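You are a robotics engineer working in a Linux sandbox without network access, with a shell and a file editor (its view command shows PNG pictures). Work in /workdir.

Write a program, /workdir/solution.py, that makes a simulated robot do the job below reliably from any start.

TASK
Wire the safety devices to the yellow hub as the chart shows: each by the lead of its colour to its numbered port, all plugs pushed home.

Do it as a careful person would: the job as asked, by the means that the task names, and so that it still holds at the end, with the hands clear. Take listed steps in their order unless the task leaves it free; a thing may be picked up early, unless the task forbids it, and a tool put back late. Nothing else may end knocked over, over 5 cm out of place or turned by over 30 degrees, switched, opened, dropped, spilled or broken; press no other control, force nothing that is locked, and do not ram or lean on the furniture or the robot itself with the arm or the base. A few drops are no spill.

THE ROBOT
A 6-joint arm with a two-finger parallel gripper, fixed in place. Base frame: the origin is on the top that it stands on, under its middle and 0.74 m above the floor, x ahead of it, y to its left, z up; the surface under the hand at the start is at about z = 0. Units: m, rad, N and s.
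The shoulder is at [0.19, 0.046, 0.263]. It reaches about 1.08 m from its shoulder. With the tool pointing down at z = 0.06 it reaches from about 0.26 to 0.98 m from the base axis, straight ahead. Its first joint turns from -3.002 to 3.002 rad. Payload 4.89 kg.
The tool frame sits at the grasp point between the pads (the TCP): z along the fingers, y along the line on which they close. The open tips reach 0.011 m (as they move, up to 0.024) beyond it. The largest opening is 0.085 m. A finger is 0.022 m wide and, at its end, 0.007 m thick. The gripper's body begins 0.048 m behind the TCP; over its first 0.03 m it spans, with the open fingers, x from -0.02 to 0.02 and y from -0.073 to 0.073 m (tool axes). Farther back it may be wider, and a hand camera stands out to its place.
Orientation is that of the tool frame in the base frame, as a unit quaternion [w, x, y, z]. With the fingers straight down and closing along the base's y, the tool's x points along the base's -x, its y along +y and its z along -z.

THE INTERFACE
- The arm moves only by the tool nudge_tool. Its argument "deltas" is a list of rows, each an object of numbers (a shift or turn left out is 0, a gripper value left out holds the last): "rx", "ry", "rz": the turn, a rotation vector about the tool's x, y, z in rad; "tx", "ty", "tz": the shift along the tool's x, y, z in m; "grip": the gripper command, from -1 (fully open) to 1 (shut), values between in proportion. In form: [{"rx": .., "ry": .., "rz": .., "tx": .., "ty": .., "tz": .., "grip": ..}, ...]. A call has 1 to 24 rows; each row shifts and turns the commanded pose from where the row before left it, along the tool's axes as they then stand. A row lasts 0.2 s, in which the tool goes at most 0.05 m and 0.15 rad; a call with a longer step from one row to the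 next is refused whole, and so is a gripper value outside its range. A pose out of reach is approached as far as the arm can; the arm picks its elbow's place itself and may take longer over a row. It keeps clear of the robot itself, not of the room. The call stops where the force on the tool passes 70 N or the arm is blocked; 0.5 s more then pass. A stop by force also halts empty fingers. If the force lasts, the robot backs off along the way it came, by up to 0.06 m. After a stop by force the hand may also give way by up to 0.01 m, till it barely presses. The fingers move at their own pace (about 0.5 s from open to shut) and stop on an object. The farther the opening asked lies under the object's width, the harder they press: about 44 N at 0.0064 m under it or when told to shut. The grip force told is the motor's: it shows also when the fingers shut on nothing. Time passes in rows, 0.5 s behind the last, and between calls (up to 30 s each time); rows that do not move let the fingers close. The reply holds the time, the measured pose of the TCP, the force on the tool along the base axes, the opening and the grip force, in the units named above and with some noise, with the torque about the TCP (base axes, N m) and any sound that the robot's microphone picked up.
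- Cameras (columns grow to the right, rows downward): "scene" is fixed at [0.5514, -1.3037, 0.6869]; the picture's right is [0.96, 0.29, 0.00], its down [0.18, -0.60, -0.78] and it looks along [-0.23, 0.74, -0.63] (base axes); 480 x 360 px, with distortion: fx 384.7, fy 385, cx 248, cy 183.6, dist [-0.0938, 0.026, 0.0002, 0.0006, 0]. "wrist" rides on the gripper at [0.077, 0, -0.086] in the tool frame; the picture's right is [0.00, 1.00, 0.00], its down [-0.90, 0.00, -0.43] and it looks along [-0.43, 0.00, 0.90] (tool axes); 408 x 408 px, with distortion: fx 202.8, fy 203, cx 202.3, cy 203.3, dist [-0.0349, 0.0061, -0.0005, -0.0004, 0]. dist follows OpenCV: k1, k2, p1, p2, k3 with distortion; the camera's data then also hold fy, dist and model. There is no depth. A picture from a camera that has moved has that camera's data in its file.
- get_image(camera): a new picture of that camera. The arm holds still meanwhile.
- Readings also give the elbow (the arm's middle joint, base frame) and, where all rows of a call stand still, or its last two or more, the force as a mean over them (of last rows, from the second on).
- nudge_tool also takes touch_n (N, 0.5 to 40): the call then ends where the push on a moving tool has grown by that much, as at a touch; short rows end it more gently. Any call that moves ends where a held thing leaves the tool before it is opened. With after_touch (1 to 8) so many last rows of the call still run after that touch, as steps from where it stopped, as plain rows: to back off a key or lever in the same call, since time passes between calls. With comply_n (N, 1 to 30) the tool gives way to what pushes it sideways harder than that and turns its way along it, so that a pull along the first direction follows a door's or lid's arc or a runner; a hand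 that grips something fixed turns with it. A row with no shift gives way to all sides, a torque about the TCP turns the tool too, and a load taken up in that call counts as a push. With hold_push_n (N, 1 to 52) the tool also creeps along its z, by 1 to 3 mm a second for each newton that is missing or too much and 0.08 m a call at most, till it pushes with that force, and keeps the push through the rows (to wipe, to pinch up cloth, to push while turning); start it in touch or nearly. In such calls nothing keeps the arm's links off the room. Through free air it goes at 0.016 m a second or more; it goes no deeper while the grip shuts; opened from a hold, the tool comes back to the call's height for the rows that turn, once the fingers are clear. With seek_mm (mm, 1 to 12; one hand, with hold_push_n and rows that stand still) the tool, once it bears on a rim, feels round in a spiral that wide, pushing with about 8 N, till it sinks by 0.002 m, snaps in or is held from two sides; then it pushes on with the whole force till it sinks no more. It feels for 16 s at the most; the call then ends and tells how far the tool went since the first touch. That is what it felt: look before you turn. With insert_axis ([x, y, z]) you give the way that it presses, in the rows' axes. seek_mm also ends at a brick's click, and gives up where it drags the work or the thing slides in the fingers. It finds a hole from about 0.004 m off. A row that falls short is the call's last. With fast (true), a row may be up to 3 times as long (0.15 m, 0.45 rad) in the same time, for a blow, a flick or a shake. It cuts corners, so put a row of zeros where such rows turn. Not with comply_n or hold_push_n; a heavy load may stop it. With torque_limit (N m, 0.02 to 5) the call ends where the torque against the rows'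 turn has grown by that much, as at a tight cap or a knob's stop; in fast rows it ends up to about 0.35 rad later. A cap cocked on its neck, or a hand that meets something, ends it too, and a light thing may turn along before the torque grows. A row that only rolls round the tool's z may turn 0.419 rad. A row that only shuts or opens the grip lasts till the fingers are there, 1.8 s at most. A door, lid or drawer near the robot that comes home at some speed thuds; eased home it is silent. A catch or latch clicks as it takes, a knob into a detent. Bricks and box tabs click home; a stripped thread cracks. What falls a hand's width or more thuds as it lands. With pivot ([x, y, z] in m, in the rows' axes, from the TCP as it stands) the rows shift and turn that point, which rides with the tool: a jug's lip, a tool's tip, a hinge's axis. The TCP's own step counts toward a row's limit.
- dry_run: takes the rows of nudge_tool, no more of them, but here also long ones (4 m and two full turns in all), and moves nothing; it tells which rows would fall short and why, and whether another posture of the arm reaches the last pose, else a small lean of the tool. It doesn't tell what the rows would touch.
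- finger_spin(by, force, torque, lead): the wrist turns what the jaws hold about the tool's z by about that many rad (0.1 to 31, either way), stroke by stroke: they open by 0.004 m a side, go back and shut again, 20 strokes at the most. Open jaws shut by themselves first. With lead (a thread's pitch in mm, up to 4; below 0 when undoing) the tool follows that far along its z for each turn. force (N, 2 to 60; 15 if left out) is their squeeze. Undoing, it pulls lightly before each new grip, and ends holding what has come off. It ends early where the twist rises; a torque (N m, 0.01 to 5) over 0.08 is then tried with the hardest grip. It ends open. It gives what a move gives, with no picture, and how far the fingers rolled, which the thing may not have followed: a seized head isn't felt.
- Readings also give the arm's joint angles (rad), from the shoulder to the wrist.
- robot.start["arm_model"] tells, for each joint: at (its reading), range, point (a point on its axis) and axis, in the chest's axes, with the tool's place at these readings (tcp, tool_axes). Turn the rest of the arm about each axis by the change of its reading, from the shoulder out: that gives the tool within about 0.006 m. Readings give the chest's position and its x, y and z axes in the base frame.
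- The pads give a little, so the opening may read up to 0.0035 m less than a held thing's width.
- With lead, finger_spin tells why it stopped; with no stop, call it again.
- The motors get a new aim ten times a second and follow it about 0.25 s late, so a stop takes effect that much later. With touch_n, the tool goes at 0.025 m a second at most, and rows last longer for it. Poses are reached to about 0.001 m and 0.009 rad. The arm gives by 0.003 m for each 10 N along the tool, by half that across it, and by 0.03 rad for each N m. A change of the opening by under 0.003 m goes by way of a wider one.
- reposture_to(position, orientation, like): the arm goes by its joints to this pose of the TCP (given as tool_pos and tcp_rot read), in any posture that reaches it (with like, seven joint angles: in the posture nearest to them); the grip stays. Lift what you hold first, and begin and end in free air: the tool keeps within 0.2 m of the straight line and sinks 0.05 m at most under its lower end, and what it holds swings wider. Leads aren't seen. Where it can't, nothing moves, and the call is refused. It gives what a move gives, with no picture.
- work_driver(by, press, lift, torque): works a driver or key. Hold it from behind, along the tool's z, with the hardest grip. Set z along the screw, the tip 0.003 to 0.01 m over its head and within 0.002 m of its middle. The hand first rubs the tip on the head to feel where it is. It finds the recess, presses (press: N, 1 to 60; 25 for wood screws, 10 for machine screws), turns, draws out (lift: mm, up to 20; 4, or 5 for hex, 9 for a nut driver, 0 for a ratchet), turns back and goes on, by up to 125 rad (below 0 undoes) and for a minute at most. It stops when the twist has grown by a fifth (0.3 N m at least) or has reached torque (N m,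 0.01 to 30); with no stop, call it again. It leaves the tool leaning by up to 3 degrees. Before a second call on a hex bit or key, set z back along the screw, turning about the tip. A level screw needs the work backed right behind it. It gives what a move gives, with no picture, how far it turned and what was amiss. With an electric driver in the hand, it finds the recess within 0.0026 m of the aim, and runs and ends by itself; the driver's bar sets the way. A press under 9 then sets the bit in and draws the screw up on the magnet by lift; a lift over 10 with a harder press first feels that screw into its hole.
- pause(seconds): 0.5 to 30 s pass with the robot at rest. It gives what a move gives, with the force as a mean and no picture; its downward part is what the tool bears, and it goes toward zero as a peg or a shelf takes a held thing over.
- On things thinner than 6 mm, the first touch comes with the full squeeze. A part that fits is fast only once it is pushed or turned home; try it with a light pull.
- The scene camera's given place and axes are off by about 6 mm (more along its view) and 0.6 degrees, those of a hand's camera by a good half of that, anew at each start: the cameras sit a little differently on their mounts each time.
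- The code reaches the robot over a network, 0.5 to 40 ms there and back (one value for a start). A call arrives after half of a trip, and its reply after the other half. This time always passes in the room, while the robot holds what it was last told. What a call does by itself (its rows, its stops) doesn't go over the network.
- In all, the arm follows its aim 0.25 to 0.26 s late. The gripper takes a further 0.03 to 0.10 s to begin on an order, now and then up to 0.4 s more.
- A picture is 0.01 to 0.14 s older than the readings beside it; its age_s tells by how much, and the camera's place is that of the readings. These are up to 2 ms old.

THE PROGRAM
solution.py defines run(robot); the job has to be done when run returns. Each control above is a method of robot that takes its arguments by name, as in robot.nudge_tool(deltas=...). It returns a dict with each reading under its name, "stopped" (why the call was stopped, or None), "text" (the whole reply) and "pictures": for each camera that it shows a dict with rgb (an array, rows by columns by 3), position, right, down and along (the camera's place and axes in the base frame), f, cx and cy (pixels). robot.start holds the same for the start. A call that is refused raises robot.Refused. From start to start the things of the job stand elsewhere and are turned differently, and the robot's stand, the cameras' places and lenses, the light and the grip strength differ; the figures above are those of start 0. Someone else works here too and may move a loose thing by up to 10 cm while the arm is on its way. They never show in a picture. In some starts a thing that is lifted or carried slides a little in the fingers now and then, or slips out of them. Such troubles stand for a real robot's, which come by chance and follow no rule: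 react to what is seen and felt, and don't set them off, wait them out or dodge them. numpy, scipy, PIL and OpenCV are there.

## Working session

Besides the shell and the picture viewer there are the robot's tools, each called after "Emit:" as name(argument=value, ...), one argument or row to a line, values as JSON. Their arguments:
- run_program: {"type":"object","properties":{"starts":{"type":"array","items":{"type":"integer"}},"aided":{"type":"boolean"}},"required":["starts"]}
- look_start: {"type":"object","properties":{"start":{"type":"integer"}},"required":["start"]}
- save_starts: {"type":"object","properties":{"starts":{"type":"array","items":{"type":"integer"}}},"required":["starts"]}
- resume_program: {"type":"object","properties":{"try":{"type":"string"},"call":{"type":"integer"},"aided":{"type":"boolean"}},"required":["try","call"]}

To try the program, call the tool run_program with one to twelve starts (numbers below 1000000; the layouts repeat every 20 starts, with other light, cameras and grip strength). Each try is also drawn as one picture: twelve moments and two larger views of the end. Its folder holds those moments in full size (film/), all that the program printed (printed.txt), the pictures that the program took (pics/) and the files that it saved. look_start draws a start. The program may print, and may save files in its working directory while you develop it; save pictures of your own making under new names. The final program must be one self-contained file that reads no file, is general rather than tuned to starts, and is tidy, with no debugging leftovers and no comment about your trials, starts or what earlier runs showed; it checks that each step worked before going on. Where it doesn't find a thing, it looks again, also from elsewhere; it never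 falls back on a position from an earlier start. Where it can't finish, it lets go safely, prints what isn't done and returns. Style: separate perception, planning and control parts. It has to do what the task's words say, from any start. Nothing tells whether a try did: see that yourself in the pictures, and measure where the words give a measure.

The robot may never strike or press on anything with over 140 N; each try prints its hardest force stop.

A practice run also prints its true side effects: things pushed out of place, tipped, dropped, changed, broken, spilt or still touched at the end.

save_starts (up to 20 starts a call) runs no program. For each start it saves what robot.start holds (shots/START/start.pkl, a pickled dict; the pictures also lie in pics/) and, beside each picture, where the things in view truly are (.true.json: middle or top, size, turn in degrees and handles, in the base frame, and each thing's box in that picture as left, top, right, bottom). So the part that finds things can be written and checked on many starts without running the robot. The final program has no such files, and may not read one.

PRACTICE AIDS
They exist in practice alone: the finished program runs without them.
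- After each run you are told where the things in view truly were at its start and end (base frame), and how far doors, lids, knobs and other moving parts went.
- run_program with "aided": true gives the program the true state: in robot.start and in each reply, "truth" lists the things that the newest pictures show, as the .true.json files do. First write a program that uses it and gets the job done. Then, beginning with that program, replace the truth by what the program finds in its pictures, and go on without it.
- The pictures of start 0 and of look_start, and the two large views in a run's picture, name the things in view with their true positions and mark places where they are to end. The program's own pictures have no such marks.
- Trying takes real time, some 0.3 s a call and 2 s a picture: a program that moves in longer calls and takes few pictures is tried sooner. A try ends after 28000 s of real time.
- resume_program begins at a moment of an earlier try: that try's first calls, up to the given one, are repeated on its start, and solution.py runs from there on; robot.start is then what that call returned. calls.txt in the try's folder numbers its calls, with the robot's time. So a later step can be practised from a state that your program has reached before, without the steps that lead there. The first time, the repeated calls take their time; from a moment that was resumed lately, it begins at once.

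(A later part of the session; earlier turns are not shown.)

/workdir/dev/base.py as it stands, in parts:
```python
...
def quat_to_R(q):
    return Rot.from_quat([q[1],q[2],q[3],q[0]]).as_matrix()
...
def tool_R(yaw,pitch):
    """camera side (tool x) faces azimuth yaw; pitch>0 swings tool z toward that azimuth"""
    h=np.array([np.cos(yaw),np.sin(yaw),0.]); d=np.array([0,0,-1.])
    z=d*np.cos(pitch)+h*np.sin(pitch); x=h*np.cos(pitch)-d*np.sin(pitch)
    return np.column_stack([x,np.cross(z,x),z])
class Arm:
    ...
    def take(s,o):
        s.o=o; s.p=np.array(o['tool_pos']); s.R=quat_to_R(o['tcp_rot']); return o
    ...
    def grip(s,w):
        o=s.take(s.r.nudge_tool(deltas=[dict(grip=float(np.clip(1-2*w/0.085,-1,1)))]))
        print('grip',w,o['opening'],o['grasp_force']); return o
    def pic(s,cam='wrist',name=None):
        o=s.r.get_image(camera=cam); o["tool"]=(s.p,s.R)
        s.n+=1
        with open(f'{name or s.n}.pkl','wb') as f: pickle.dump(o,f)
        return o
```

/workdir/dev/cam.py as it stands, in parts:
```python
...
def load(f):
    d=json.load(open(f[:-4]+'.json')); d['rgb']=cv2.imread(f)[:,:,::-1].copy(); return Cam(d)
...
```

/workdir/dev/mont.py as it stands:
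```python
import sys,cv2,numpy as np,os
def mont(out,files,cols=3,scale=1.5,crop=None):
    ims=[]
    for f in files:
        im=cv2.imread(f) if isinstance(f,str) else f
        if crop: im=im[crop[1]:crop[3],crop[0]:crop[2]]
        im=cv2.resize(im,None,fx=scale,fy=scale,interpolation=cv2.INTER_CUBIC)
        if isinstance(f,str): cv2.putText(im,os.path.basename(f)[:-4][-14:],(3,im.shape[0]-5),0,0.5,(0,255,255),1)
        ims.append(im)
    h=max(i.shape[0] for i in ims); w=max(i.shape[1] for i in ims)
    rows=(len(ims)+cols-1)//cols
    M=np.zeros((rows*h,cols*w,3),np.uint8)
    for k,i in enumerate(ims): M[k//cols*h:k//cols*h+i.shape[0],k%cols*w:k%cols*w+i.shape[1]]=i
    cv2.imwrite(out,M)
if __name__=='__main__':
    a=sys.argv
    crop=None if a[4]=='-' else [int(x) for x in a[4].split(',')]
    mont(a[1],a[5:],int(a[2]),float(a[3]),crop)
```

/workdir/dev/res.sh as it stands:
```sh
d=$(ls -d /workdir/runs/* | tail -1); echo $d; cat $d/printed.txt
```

View /workdir/tmp/a.png

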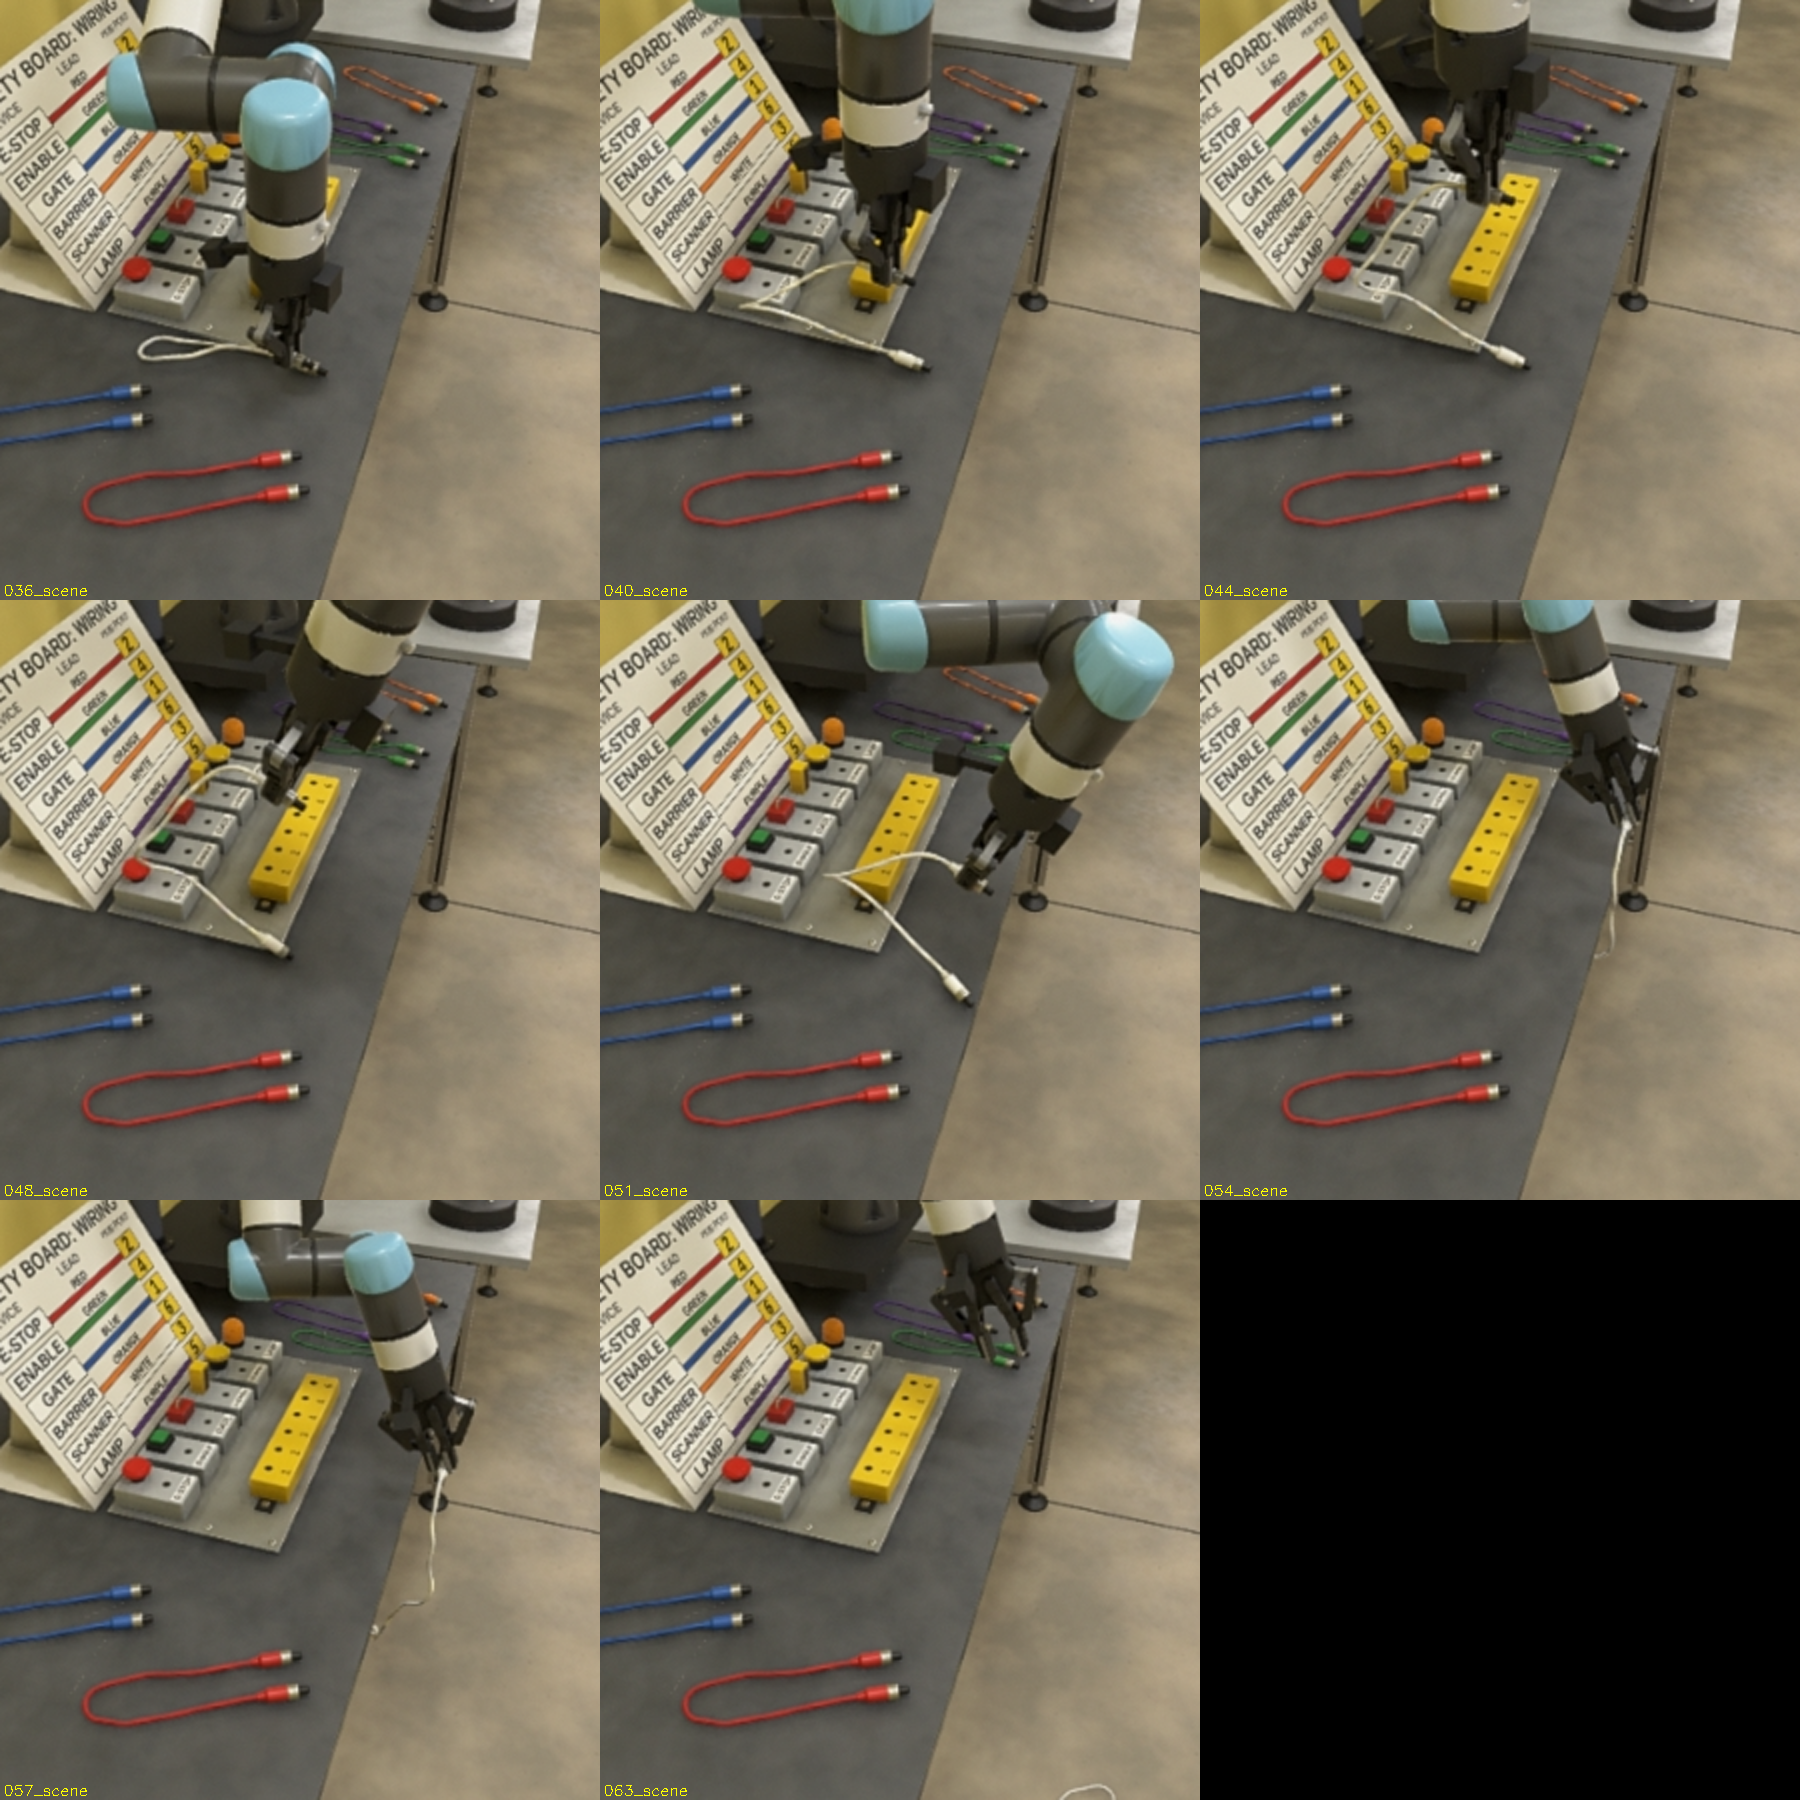

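View /workdir/tmp/b.png

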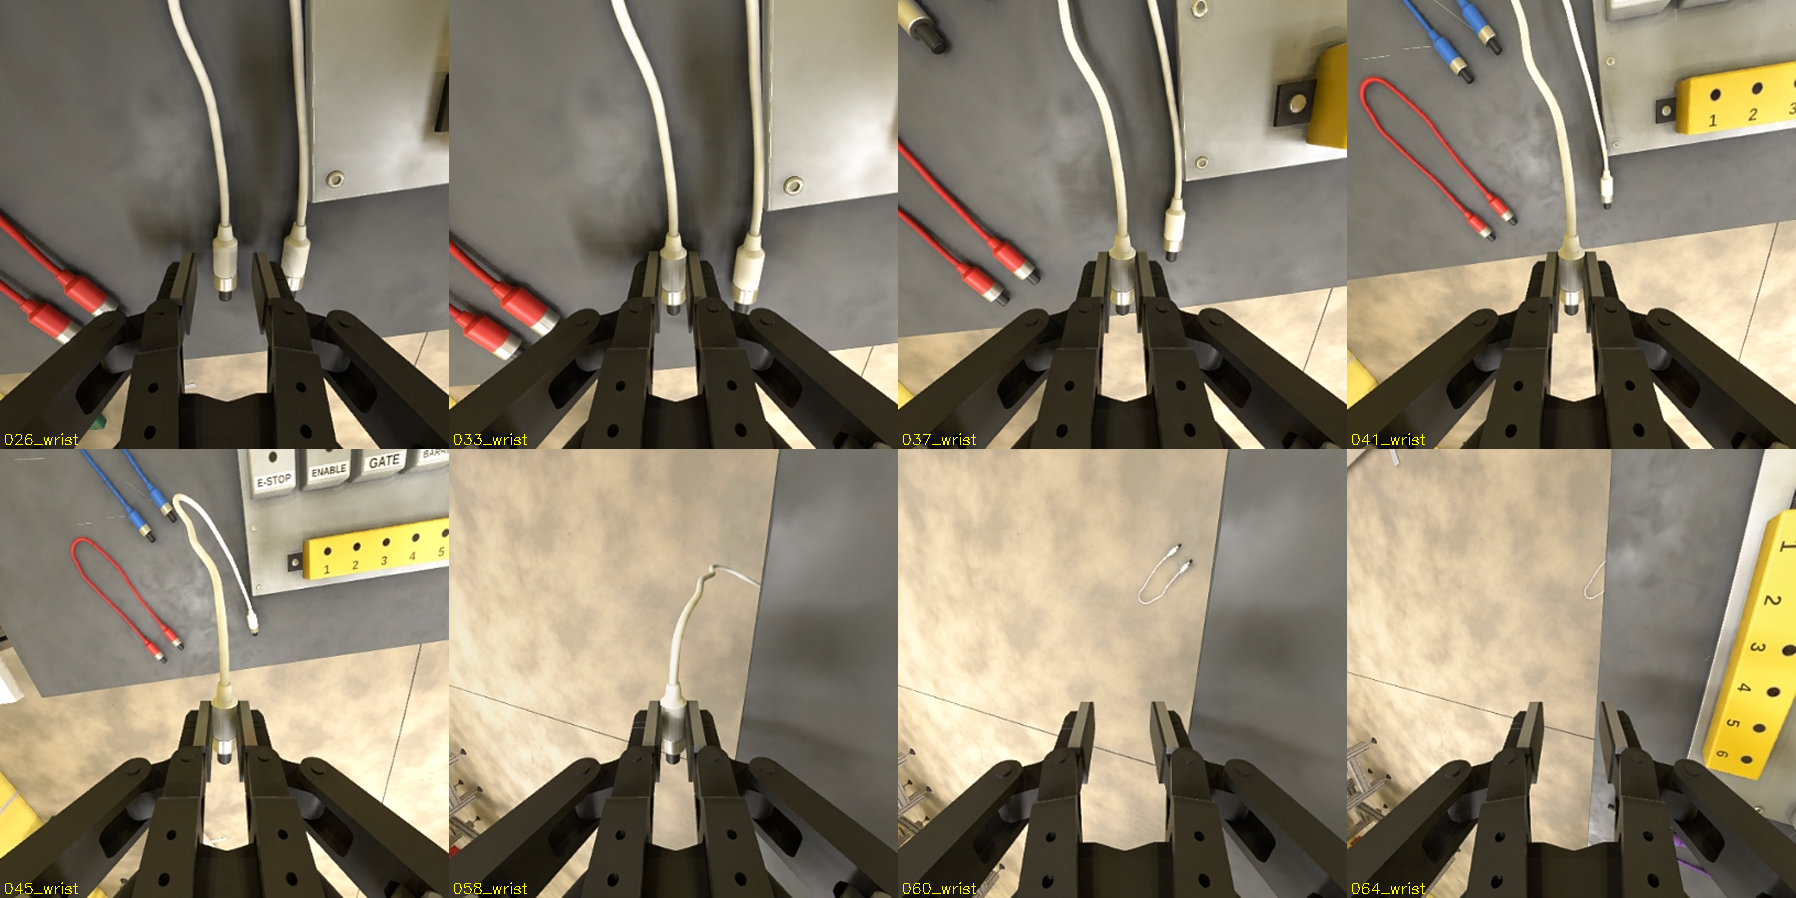

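```bash
cd /workdir; cat > dev/kin.py <<'EOF'
import numpy as np
B=np.array([0.06,0,0.263]); A2,A3,D4,D5,D6=0.425,0.392,0.1333,0.0997,0.242
def ik(p,R):
    z=R[:,2]; W=p-D6*z-B; r=np.hypot(W[0],W[1])
    if r<D4: return None
    q1=np.arctan2(W[1],W[0])-np.arcsin(D4/r)
    er=np.array([np.cos(q1),np.sin(q1),0]); et=np.array([-er[1],er[0],0])
    n=np.cross(z,et); n/=np.linalg.norm(n)
    w=W-D5*n; x,h=w@er,w[2]; d=np.hypot(x,h)
    c=(d*d-A2*A2-A3*A3)/(2*A2*A3)
    if c>1: return None
    q4=np.arccos(c); q2=np.arctan2(x,h)-np.arctan2(A3*np.sin(q4),A2+A3*c)
    q5=q2+q4+np.arctan2(n[2],n@er)
    q6=np.arccos(z@et)
    q7=np.arctan2(-(n@R[:,1]),-(n@R[:,0]))
    return np.array([q1,q2,q4,q5,q6,q7])
EOF
python3 - <<'EOF'
import sys; sys.path.insert(0,'/workdir/dev')
from kin import *; from base import *
np.set_printoptions(precision=3,suppress=True)
print(ik(np.array([.33,-.5,.25]),tool_R(np.pi,0)),[-1.312, 0.25, 1.808, 2.054, 1.573, -1.312])
print(ik(np.array([.33,-.5,.12]),tool_R(np.pi,.9)),[-1.025, 0.73, 1.553, 1.712, 2.307, -0.798])
print(ik(np.array([.33,-.5,.2]),tool_R(np.pi,1.4)),[-0.965, 0.894, 1.194, 0.81, 2.519, -0.241])
print(ik(np.array([.3671,-.7652,.0235]),tool_R(np.pi-np.radians(9),0)),[-1.353, 1.08,  1.018, 2.1, 1.571, -1.197])
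print(ik(np.array([.3671,-.7652,.3]),tool_R(np.pi-np.radians(9),.4)))
for s in range(0,20,3):
    d=pickle.load(open(f'/workdir/shots/{s}/start.pkl','rb'))
    print(ik(np.array(d['tool_pos']),quat_to_R(d['tcp_rot'])),d['joint angles'])
    m=d['arm_model']; P=np.array(m['point']); ax=np.array(m['axis'])
    print('   ',m['range'][0],m['range'][1],(P[3]-P[0])@ax[1],(P[4]-P[0])@ax[1],(P[6]-P[0])@ax[1],np.linalg.norm(np.cross(P[3]-P[1],ax[1])),np.linalg.norm(np.cross(P[4]-P[3],ax[1])),np.linalg.norm(np.cross(P[6]-P[5],ax[6])),(m['tcp']-P[5])@ax[6])
EOF
```

```text
[-1.312  0.252  1.804  2.055  1.571  1.312] [-1.312, 0.25, 1.808, 2.054, 1.573, -1.312]
[-1.025  0.732  1.544  1.697  2.304  0.797] [-1.025, 0.73, 1.553, 1.712, 2.307, -0.798]
[-0.965  0.892  1.195  0.81   2.515  0.241] [-0.965, 0.894, 1.194, 0.81, 2.519, -0.241]
[-1.352  1.082  1.016  2.098  1.571  1.194] [-1.353, 1.08, 1.018, 2.1, 1.571, -1.197]
None
[-1.232 -0.199  2.001  1.803  1.571  1.232] [-1.234, -0.199, 0.0, 2.0, 1.801, 1.573, -1.234]
    [-2.96706, 2.96706] [-1.65806, 1.95477] 0.006983519999999999 0.00696031999999999 0.13389030000000002 0.4250411199496943 0.392008044349413 0.10009114665941338 0.24200008
[-0.81  -0.056  1.925  1.869  1.571  0.81 ] [-0.812, -0.058, 0.0, 1.927, 1.869, 1.571, -0.812]
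    [-2.96706, 2.96706] [-1.65806, 1.95477] 0.006989310000000001 0.007080140000000042 0.13402767000000002 0.42499643640799917 0.39200080149717925 0.09993429941785205 0.24201413000000002
[-0.917 -0.001  2.01   2.009  1.571  0.917] [-0.918, -0.002, 0.0, 2.011, 2.009, 1.571, -0.918]
    [-2.96706, 2.96706] [-1.65806, 1.95477] 0.0069665400000000054 0.006939930000000029 0.13403041999999998 0.4249920342211105 0.3920078266528328 0.0999362903896523 0.24210794
[-1.256  0.155  1.623  1.779  1.571  1.256] [-1.257, 0.154, 0.0, 1.625, 1.778, 1.571, -1.257]
    [-2.96706, 2.96706] [-1.65806, 1.95477] 0.006996840000000004 0.006941829999999984 0.13398924 0.42504885829138517 0.39200920839002584 0.10005838295715157 0.2421
[-1.251  0.315  1.691  2.007  1.571  1.251] [-1.251, 0.316, 0.0, 1.689, 2.005, 1.571, -1.25]
    [-2.96706, 2.96706] [-1.65806, 1.95477] 0.0070438499999999965 0.006953160000000019 0.13404944999999996 0.42498982631054333 0.39204475907512243 0.10000079054648771 0.24209050999999998
[-1.965  0.068  1.824  1.893  1.571  1.963] [-1.967, 0.066, 0.0, 1.826, 1.892, 1.571, -1.965]
    [-2.96706, 2.96706] [-1.65806, 1.95477] 0.007018200000000003 0.006981600000000001 0.13399619999999998 0.42504200535658493 0.39203027267272916 0.10004623930963122 0.24209999999999998
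[-0.727 -0.061  2.008  1.947  1.571  0.725] [-0.73, -0.063, 0.0, 2.009, 1.946, 1.571, -0.728]
    [-2.96706, 2.96706] [-1.65806, 1.95477] 0.006952200000000003 0.006975400000000008 0.13403980000000004 0.42504063675281684 0.3920241112919459 0.10001771943330841 0.24208588
```

```bash
cd /workdir; sed -i 's/0.1333,0.0997/0.134,0.1/; s/q7=np.arctan2(-(n@R\[:,1\])/q7=np.arctan2((n@R[:,1])/' dev/kin.py
cat > dev/arm.py <<'EOF'
from base import *
from kin import ik
np.set_printoptions(precision=4,suppress=True,linewidth=200)
class A2(Arm):
    def __init__(s,robot):
        super().__init__(robot)
        y=s.R[:,1]; s.yaw=np.arctan2(y[0],-y[1]); q=s.o['joint angles']
        want=q[0]+np.pi-q[6]; s.yaw+=2*np.pi*np.round((want-s.yaw)/2/np.pi)
        h=np.array([np.cos(s.yaw),np.sin(s.yaw),0]); s.pitch=np.arctan2(s.R[:,2]@h,-s.R[2,2])
    def mv(s,p,yaw=None,pitch=None,step=0.04,ang=0.13,still=1,**kw):
        p=np.array(p,float); yaw=s.yaw if yaw is None else yaw; pitch=s.pitch if pitch is None else pitch
        n=max(1,int(np.ceil(max(np.linalg.norm(p-s.p)/step,np.hypot(yaw-s.yaw,pitch-s.pitch)/ang))))
        rows=[]; p0,R0=s.p,s.R
        for i in range(1,n+1):
            t=i/n; pi=s.p+(p-s.p)*t; Ri=tool_R(s.yaw+(yaw-s.yaw)*t,s.pitch+(pitch-s.pitch)*t)
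            if ik(pi,Ri) is None: print('UNREACH',pi)
            rows+=s.rows(pi,Ri,p0,R0,step=0.049,ang=0.149); p0,R0=pi,Ri
        rows+=[dict(tx=0.0)]*still
        for i in range(0,len(rows),24):
            o=s.take(s.r.nudge_tool(deltas=rows[i:i+24],**kw))
            if o['stopped']: print('STOP',o['stopped'][:80]); break
        s.yaw,s.pitch=yaw,pitch
        print('mv',p,'err',np.round((s.p-p)*1000,1),np.round(Rot.from_matrix(R0.T@s.R).as_rotvec(),3),'F',o['wrist_force'],'t',o['time'],'op',o['opening'], s.extra(o))
        return o
    def extra(s,o):
        known=('time','tool_pos','tcp_rot','wrist_force','torque','opening','grasp_force','joint angles','elbow','joints allow','chest','mean force')
        return [l for l in o['text'].split('\n') if not l.startswith(known)]
    def fine(s,p,tol=0.0004):
        for i in range(4):
            if np.linalg.norm(s.p-p)<tol: break
            s.mv(p,step=0.01)
EOF
cat > solution.py <<'EOF'
import sys; sys.path.insert(0,'/workdir/dev')
from arm import *
def run(robot):
    a=A2(robot)
    yaw=np.radians(-12); c=np.array([0.401,-0.264,0]); d=np.array([np.cos(yaw),np.sin(yaw),0])
    g=c-0.005*d
    a.mv(g+[0,0,0.1],yaw+np.pi,0); a.grip(0.03)
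    a.mv(g+[0,0,0.04]); a.mv(g+[0,0,0.0255],step=0.005); a.fine(g+[0,0,0.0255]); a.grip(0)
    zoff=a.p[2]-0.007
    a.mv(g+[0,0,0.2]); 
    a.mv([0.33,-0.35,0.30],np.pi,np.pi/2); a.pic('scene')
    h=np.array([0.291+zoff,-0.488,0.042+0.0315])
    a.mv(h+[0,0,0.2]); a.pic('scene')
    a.mv(h+[0,0,0.08]); a.pic('scene')
    a.mv(h+[0,0,0.01]); a.fine(h+[0,0,0.01]); a.pic('scene'); a.pic()
    for i in range(14):
        o=a.mv(a.p+[0,0,-0.002],still=2); print(a.p,o.get('mean force'))
        if o['mean force'][2]>25: break
    a.pic()
    o=a.take(robot.nudge_tool(deltas=[dict(tx=0)]*3,hold_push_n=25,seek_mm=4,insert_axis=[-1,0,0])); print(o['text'])
    a.pic()
    a.grip(0.028); a.pic()
    a.mv(a.p+[0.06,0,0.01]); a.pic('scene'); a.pic()
    a.mv(a.p+[0.06,0,0.1]); a.pic()
    a.mv([0.36,-0.5,0.3],np.pi,0.3);a.pic('scene'); a.pic()
EOF
```

```text
(no output)
```

Emit:
run_program(
  starts=[0],
)

```text
start 0: the program ran to its end; ended at 52 s after 50 calls; force stops 0; side effects: none; picture: runs/005_start0/film.png
truly, at the start (base frame, m): red lead middle [0.292, -0.932, 0.003]; red plug middle [0.406, -0.896, 0.007], turned 118.0 degrees; red plug middle [0.386, -0.858, 0.007], turned 118.0 degrees; green lead middle [0.289, -0.238, 0.003]; green plug middle [0.401, -0.264, 0.007], turned 78.0 degrees; green plug middle [0.41, -0.223, 0.007], turned 78.0 degrees; blue lead middle [0.102, -0.9, 0.003]; blue plug middle [0.216, -0.863, 0.007], turned 118.0 degrees; blue plug middle [0.196, -0.826, 0.007], turned 118.0 degrees; orange lead middle [0.303, -0.004, 0.003]; orange plug middle [0.394, -0.083, 0.007], turned 59.0 degrees; orange plug middle [0.415, -0.047, 0.007], turned 59.0 degrees; white lead middle [0.257, -0.74, 0.003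]; white plug middle [0.372, -0.766, 0.007], turned 81.0 degrees; white plug middle [0.378, -0.725, 0.007], turned 81.0 degrees; purple lead middle [0.225, -0.161, 0.003]
truly, at the end (base frame, m): red lead middle [0.292, -0.932, 0.003]; red plug middle [0.406, -0.896, 0.007], turned 118.0 degrees; red plug middle [0.386, -0.858, 0.007], turned 118.0 degrees; green lead middle [0.217, -0.516, 0.072]; green plug middle [0.292, -0.49, 0.055], turned 89.0 degrees; green plug middle [0.254, -0.405, 0.016], turned 145.0 degrees; blue lead middle [0.102, -0.9, 0.003]; blue plug middle [0.216, -0.863, 0.007], turned 118.0 degrees; blue plug middle [0.196, -0.826, 0.007], turned 118.0 degrees; orange lead middle [0.303, -0.004, 0.003]; orange plug middle [0.394, -0.083, 0.007], turned 59.0 degrees; orange plug middle [0.415, -0.047, 0.007], turned 59.0 degrees; white lead middle [0.257, -0.74, 0.003]; white plug middle [0.372, -0.766, 0.007], turned 81.0 degrees; white plug middle [0.378, -0.725, 0.007], turned 81.0 degrees; purple lead middle [0.225, -0.161, 0.003]
   0.001 0.   ] F [0.5, 1.6, -1.1] t 29.0 op 0.014 []
[ 0.3101 -0.4883  0.0738] [0.25, -0.26, -0.15]
mv [ 0.3101 -0.4883  0.0718] err [-0.3 -0.1 -0.1] [0.001 0.003 0.001] F [0.2, -0.4, 0.2] t 30.1 op 0.014 []
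[ 0.3098 -0.4884  0.0717] [0.12, -0.08, -0.39]
mv [ 0.3098 -0.4884  0.0697] err [ 0.  -1.2  0.8] [0.001 0.    0.004] F [1.4, -3.4, 1.7] t 31.3 op 0.014 []
[ 0.3098 -0.4896  0.0705] [1.75, -2.31, 1.23]
mv [ 0.3098 -0.4896  0.0685] err [0.1 0.2 0.5] [0.004 0.003 0.004] F [1.2, -2.3, 2.5] t 32.4 op 0.014 []
[ 0.3099 -0.4894  0.069 ] [0.87, -2.8, 2.15]
mv [ 0.3099 -0.4894  0.067 ] err [-0.2 -0.5 -0.3] [-0.004 -0.004 -0.004] F [0.9, -3.5, 2.8] t 33.5 op 0.014 []
[ 0.3097 -0.4899  0.0667] [0.43, -3.48, 2.75]
mv [ 0.3097 -0.4899  0.0647] err [0.  0.1 0.9] [ 0.    -0.001 -0.   ] F [-0.8, -4.0, 5.0] t 34.6 op 0.014 []
[ 0.3097 -0.4898  0.0656] [-1.66, -2.96, 5.15]
mv [ 0.3097 -0.4898  0.0636] err [0.4 0.2 0.6] [0.    0.003 0.003] F [-2.4, -2.1, 9.0] t 35.8 op 0.014 []
[ 0.3101 -0.4896  0.0642] [-2.08, -2.17, 8.67]
mv [ 0.3101 -0.4896  0.0622] err [-0.3 -0.3  1.2] [ 0.006  0.001 -0.   ] F [0.4, -5.1, 11.5] t 36.9 op 0.014 []
[ 0.3098 -0.4899  0.0634] [0.94, -5.2, 11.55]
mv [ 0.3098 -0.4899  0.0614] err [-0.2  0.  -0.9] [ 0.001 -0.006  0.001] F [1.0, -4.9, 8.1] t 38.0 op 0.014 ['heard: snap']
[ 0.3096 -0.4899  0.0605] [1.05, -5.51, 8.96]
mv [ 0.3096 -0.4899  0.0585] err [ 0.4 -0.2  0.8] [-0.006  0.006 -0.003] F [0.9, -4.1, 14.7] t 39.1 op 0.014 []
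[ 0.31   -0.4901  0.0593] [0.82, -2.76, 14.69]
time: 45.1
tool_pos: [0.3104, -0.4908, 0.0591]
tcp_rot: [0.714, 0.0, -0.7, -0.012]
wrist_force: [0.5, 0.5, 1.4]
mean force: [-0.55, -0.65, 8.94]
torque: [-0.02, -0.01, -0.04]
opening: 0.014
grasp_force: 43.3
joint angles: [-0.981, 1.203, 0.0, 1.098, 0.695, 2.534, 0.01]
elbow: [0.2857, -0.3281, 0.4142]
joints allow a turn about the tool's z of: [2.967, -2.967]
the tool went since the first touch: [0.0004, -0.0007, -0.0001]
chest position: [0.0001, -0.0001, 0.2633]
chest axes: [[1.0, 0.0, 0.0], [0.0, 1.0, 0.0], [0.0, 0.0, 1.0]]
stopped in row 3: it sank and bears again, or is held from two sides; the commanded pose is now the measured one
grip 0.028 0.028 0.1
mv [ 0.3704 -0.4908  0.0691] err [1.  1.7 0.9] [-0.001 -0.001 -0.001] F [0.0, -0.2, 0.2] t 47.4 op 0.028 []
mv [ 0.4314 -0.4891  0.17  ] err [-0.5 -2.3 -0.7] [0.    0.003 0.003] F [0.6, -0.3, 0.3] t 48.8 op 0.028 []
mv [ 0.36 -0.5   0.3 ] err [ 0.2 -0.4 -0.3] [ 0.002 -0.003 -0.002] F [1.4, -0.1, 0.0] t 51.5 op 0.028 []
```

```bash
cd /workdir; sh dev/res.sh | head -42; python3 dev/mont.py tmp/a.png 3 2 150,60,400,280 $(ls runs/005*/pics/*scene.png | tail -n +2);  python3 dev/mont.py tmp/b.png 4 1.1 - $(ls runs/005*/pics/*wrist.png | tail -n +2)
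```

```text
/workdir/runs/005_start0
mv [ 0.3961 -0.263   0.1   ] err [-0.3  0.7 -0.5] [ 0.004 -0.002 -0.005] F [0.5, -0.2, 0.5] t 2.1 op 0.0848 []
grip 0.03 0.0295 0.1
mv [ 0.3961 -0.263   0.04  ] err [-0.4  1.   0.6] [-0.006  0.003  0.005] F [0.1, -0.8, 0.0] t 4.4 op 0.0295 []
mv [ 0.3961 -0.263   0.0255] err [-0.1 -0.5 -0.5] [ 0.007  0.005 -0.003] F [0.2, 0.1, -0.1] t 5.9 op 0.0295 []
mv [ 0.3961 -0.263   0.0255] err [ 1.1 -0.8 -0.1] [ 0.002 -0.002 -0.003] F [0.0, -0.9, -0.5] t 6.8 op 0.0295 []
mv [ 0.3961 -0.263   0.0255] err [-0.  -0.4  0.9] [-0.006  0.003  0.005] F [0.3, 0.2, 0.9] t 7.8 op 0.0295 []
mv [ 0.3961 -0.263   0.0255] err [-0.4  0.7 -0.3] [ 0.002 -0.002 -0.003] F [-0.1, -0.6, -0.3] t 8.7 op 0.0295 []
mv [ 0.3961 -0.263   0.0255] err [-0.1 -0.3 -0.3] [ 0.002 -0.002 -0.003] F [-0.1, -0.8, 0.0] t 9.6 op 0.0295 []
grip 0 0.014 43.6
mv [ 0.3961 -0.263   0.2   ] err [ 0.3  0.4 -0.6] [-0.006  0.003 -0.003] F [0.3, 0.1, 0.1] t 12.2 op 0.014 []
mv [ 0.33 -0.35  0.3 ] err [0.2 0.  1.4] [ 0.001 -0.003  0.007] F [1.4, 0.4, 0.2] t 15.6 op 0.014 []
mv [ 0.3093 -0.488   0.2735] err [-1.7  0.6 -0.2] [ 0.001  0.    -0.004] F [-1.1, -0.5, -1.1] t 17.1 op 0.014 []
mv [ 0.3093 -0.488   0.1535] err [ 2.1  0.8 -0. ] [0.001 0.003 0.001] F [0.4, -0.3, -0.7] t 18.5 op 0.014 []
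mv [ 0.3093 -0.488   0.0835] err [-1.2  0.1 -1.2] [-0.001 -0.003 -0.001] F [0.1, -0.2, 0.4] t 19.6 op 0.014 []
mv [ 0.3093 -0.488   0.0835] err [ 0.6 -0.2  0.1] [-0.001  0.006  0.001] F [-0.5, 0.5, -1.2] t 20.6 op 0.014 []
mv [ 0.3093 -0.488   0.0835] err [ 0.6 -0.2  0. ] [ 0.    -0.006 -0.003] F [0.5, 0.2, 1.0] t 21.5 op 0.014 []
mv [ 0.3093 -0.488   0.0835] err [-1.1 -0.7 -0.1] [-0.001  0.003  0.001] F [-0.3, -1.3, -0.1] t 22.4 op 0.014 []
mv [ 0.3093 -0.488   0.0835] err [-0.2 -0.3 -0.1] [-0.001  0.003  0.001] F [-0.2, 0.4, 0.2] t 23.3 op 0.014 []
mv [ 0.3091 -0.4883  0.0814] err [0.2 0.  0.9] [-0.001 -0.006 -0.001] F [0.2, -0.5, -0.4] t 24.5 op 0.014 []
[ 0.3093 -0.4883  0.0823] [-0.04, -0.12, -0.3]
mv [ 0.3093 -0.4883  0.0803] err [ 0.1 -0.1 -0.7] [0.    0.003 0.   ] F [0.4, 0.5, -0.3] t 25.6 op 0.014 []
[ 0.3094 -0.4884  0.0796] [-0.03, 0.24, -0.29]
mv [ 0.3094 -0.4884  0.0776] err [ 0.   0.  -0.1] [0.    0.003 0.   ] F [-0.4, 0.9, -0.3] t 26.8 op 0.014 []
[ 0.3094 -0.4884  0.0775] [0.32, -0.13, -0.17]
mv [ 0.3094 -0.4884  0.0755] err [0.2 0.  0.1] [ 0.    -0.006 -0.003] F [0.2, -0.1, -0.2] t 27.9 op 0.014 []
[ 0.3096 -0.4884  0.0756] [-0.17, -0.14, -0.31]
mv [ 0.3096 -0.4884  0.0736] err [0.5 0.1 0.2] [0.    0.001 0.   ] F [0.5, 1.6, -1.1] t 29.0 op 0.014 []
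[ 0.3101 -0.4883  0.0738] [0.25, -0.26, -0.15]
mv [ 0.3101 -0.4883  0.0718] err [-0.3 -0.1 -0.1] [0.001 0.003 0.001] F [0.2, -0.4, 0.2] t 30.1 op 0.014 []
[ 0.3098 -0.4884  0.0717] [0.12, -0.08, -0.39]
mv [ 0.3098 -0.4884  0.0697] err [ 0.  -1.2  0.8] [0.001 0.    0.004] F [1.4, -3.4, 1.7] t 31.3 op 0.014 []
[ 0.3098 -0.4896  0.0705] [1.75, -2.31, 1.23]
mv [ 0.3098 -0.4896  0.0685] err [0.1 0.2 0.5] [0.004 0.003 0.004] F [1.2, -2.3, 2.5] t 32.4 op 0.014 []
[ 0.3099 -0.4894  0.069 ] [0.87, -2.8, 2.15]
mv [ 0.3099 -0.4894  0.067 ] err [-0.2 -0.5 -0.3] [-0.004 -0.004 -0.004] F [0.9, -3.5, 2.8] t 33.5 op 0.014 []
[ 0.3097 -0.4899  0.0667] [0.43, -3.48, 2.75]
mv [ 0.3097 -0.4899  0.0647] err [0.  0.1 0.9] [ 0.    -0.001 -0.   ] F [-0.8, -4.0, 5.0] t 34.6 op 0.014 []
[ 0.3097 -0.4898  0.0656] [-1.66, -2.96, 5.15]
mv [ 0.3097 -0.4898  0.0636] err [0.4 0.2 0.6] [0.    0.003 0.003] F [-2.4, -2.1, 9.0] t 35.8 op 0.014 []
[ 0.3101 -0.4896  0.0642] [-2.08, -2.17, 8.67]
mv [ 0.3101 -0.4896  0.0622] err [-0.3 -0.3  1.2] [ 0.006  0.001 -0.   ] F [0.4, -5.1, 11.5] t 36.9 op 0.014 []
```

View /workdir/tmp/a.png

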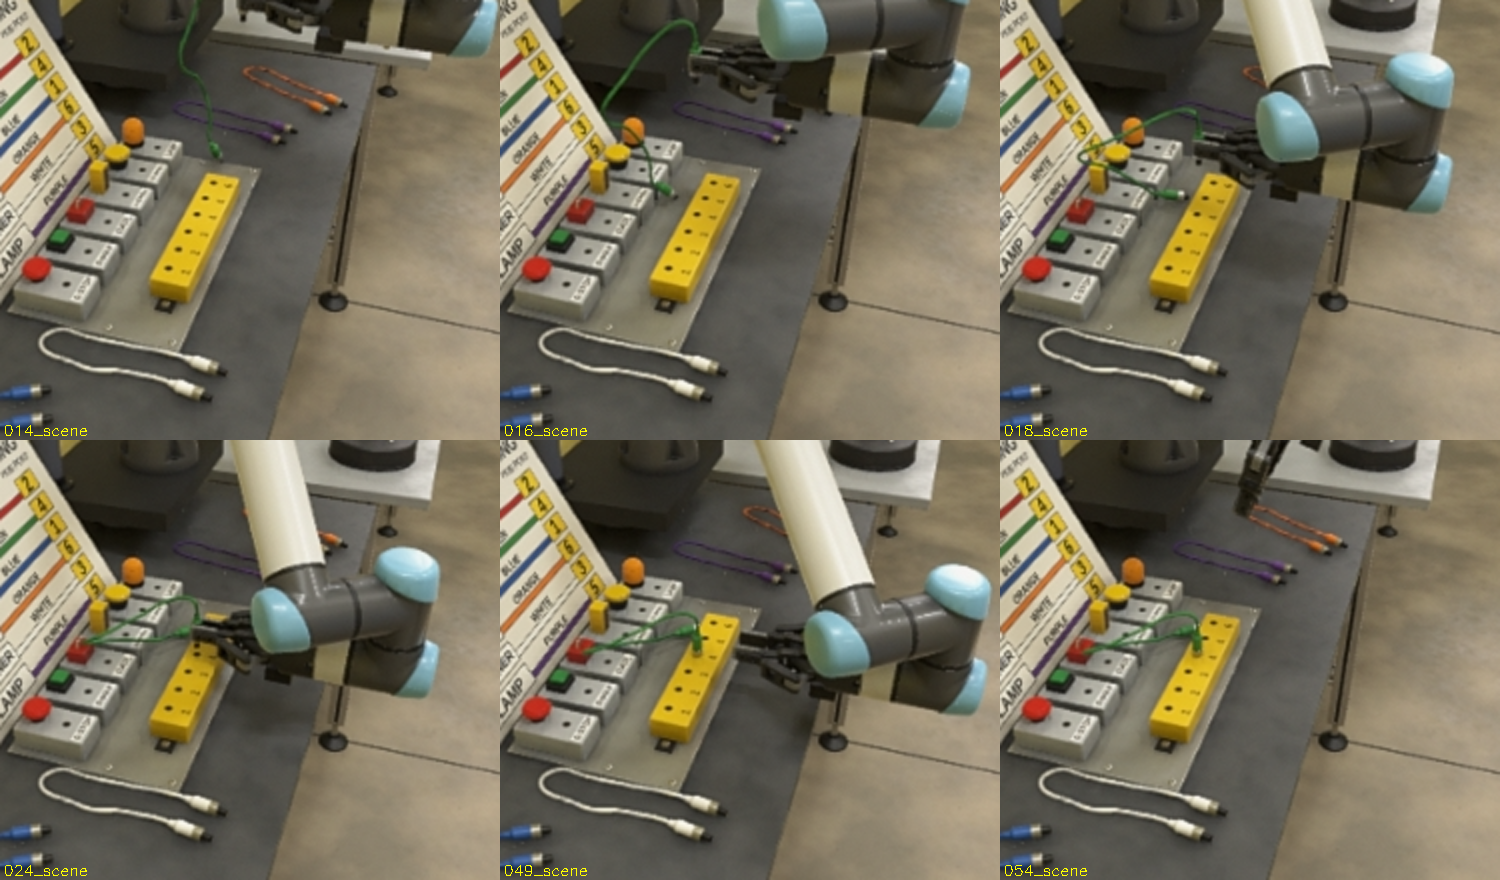

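View /workdir/tmp/b.png

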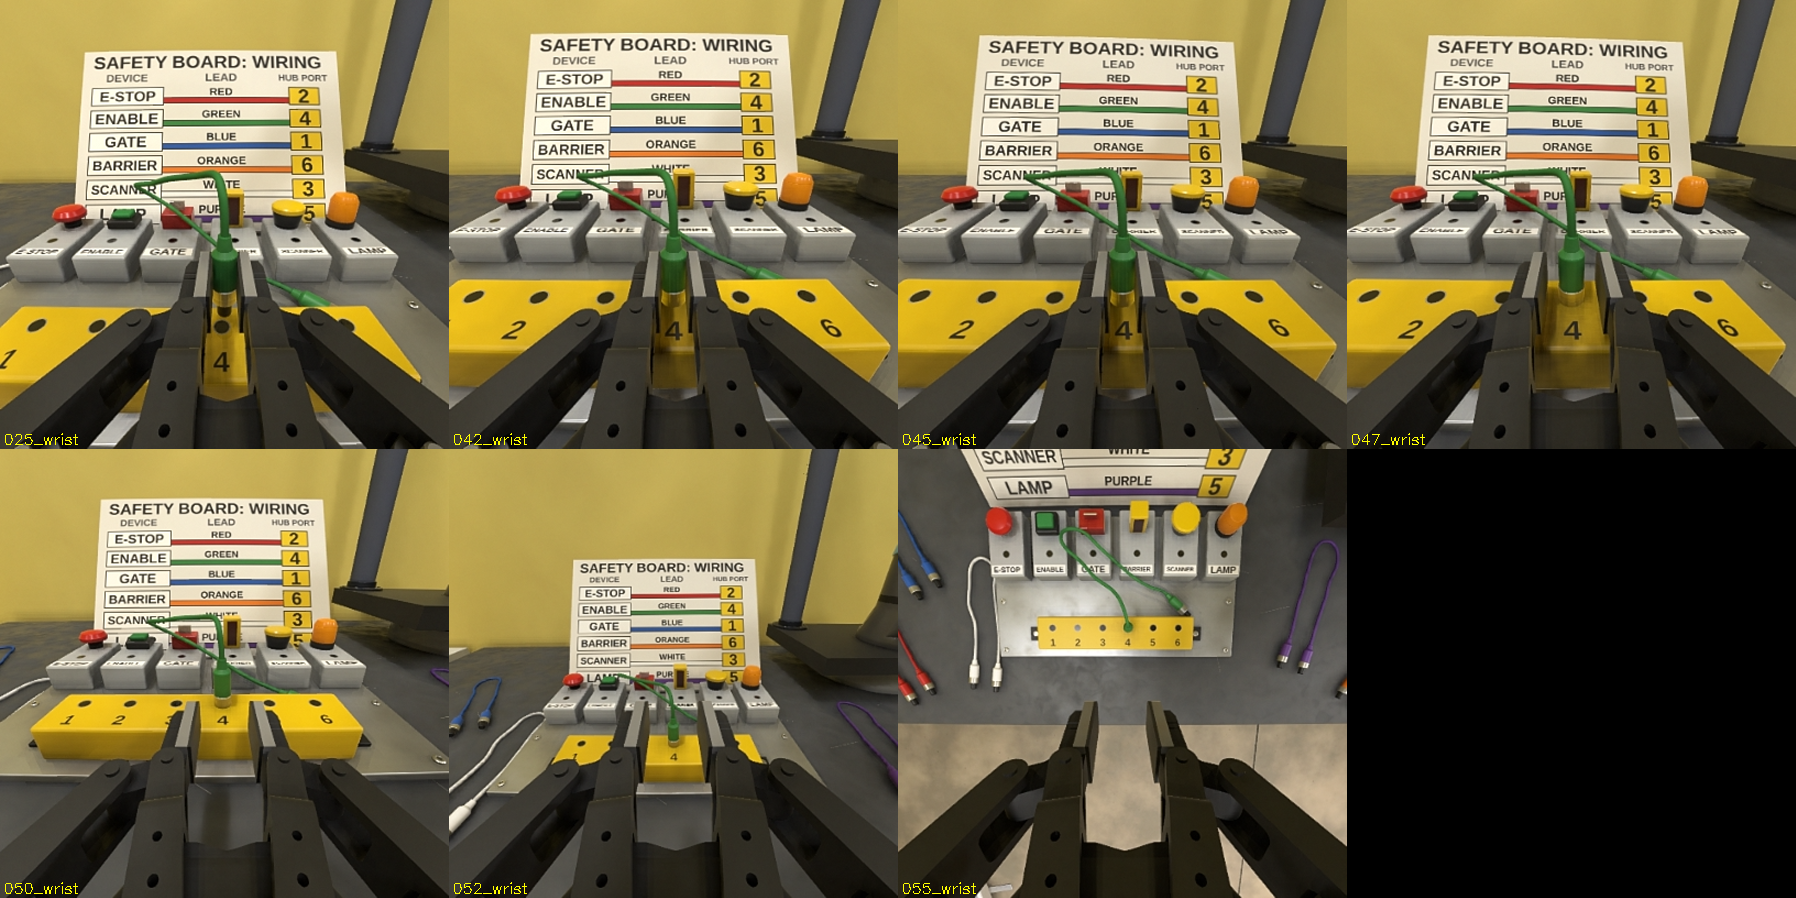

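```bash
cd /workdir; python3 -c "
import json;print(json.load(open('shots/7/pics/000_scene.json')))
print([ (t['name'],t['centre'],t.get('size'),t.get('yaw')) for t in json.load(open('shots/7/pics/000_scene.true.json'))['things']])"
cat > solution.py <<'EOF'
import sys; sys.path.insert(0,'/workdir/dev')
from arm import *
def run(robot):
    a=A2(robot); t0=time.time()
    c=robot.start['pictures']['scene']; P=c['position']+0.33*c['along']+0.06*c['down']
    az=np.arctan2(c['along'][1],c['along'][0]); print(P,az)
    a.mv([0.3,-0.35,0.45]); a.mv([0.45,0,0.45])
    P[2]-=0.06
    a.mv(P,az+2*np.pi-np.pi/2); a.grip(0.03); print('real',time.time()-t0); a.pic('scene','s1'); print('real',time.time()-t0)
    a.mv(P,az+2*np.pi-np.pi); a.pic('scene','s2')
    a.mv(P,az+2*np.pi-1.5*np.pi); a.pic('scene','s3')
    a.mv(P,az+2*np.pi); a.pic('scene','s4'); print('real',time.time()-t0)
    for i in range(4):
        a.take(robot.nudge_tool(deltas=[dict(tx=0.0)]*2)); print(a.p,a.o['joint angles'])
    for i in range(8):
        p=a.p; a.take(robot.nudge_tool(deltas=[dict(tz=0.001),dict(tx=0.0)])); print(np.round((a.p-p)*1000,1),a.o['joint angles'])
    print('real',time.time()-t0)
EOF
```

```text
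{'position': [0.457, 0.4986, 0.8376], 'right': [-0.9826, -0.186, 0.0], 'down': [-0.1425, 0.7531, -0.6423], 'along': [0.1194, -0.6311, -0.7665], 'f': 307.7, 'cx': 248.0, 'cy': 183.6, 'fy': 308.0, 'dist': [-0.0938, 0.026, 0.0002, 0.0006, 0], 'model': 'radial', 'age_s': 0.088}
[('red lead', [0.841, -0.6, 0.003], None, None), ('red plug', [0.88, -0.487, 0.007], [0.014, 0.014, 0.053], 171.0), ('red plug', [0.838, -0.481, 0.007], [0.014, 0.014, 0.053], 171.0), ('green lead', [0.329, -0.021, 0.003], None, None), ('green plug', [0.424, 0.053, 0.007], [0.014, 0.014, 0.053], 138.0), ('green plug', [0.393, 0.081, 0.007], [0.014, 0.014, 0.053], 138.0), ('blue lead', [0.73, -0.429, 0.003], None, None), ('blue plug', [0.844, -0.391, 0.007], [0.014, 0.014, 0.053], 118.0), ('blue plug', [0.824, -0.354, 0.007], [0.014, 0.014, 0.053], 118.0), ('orange lead', [0.294, 0.087, 0.003], None, None), ('orange plug', [0.365, 0.184, 0.007], [0.014, 0.014, 0.053], 153.0), ('orange plug', [0.328, 0.203, 0.007], [0.014, 0.014, 0.053], 153.0), ('white lead', [0.607, -0.477, 0.004], None, None), ('white plug', [0.703, -0.404, 0.008], [0.014, 0.014, 0.053], 136.0), ('white plug', [0.672, -0.376, 0.007], [0.014, 0.014, 0.053], 137.0), ('purple lead', [0.226, 0.008, 0.005], None, None)]
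```

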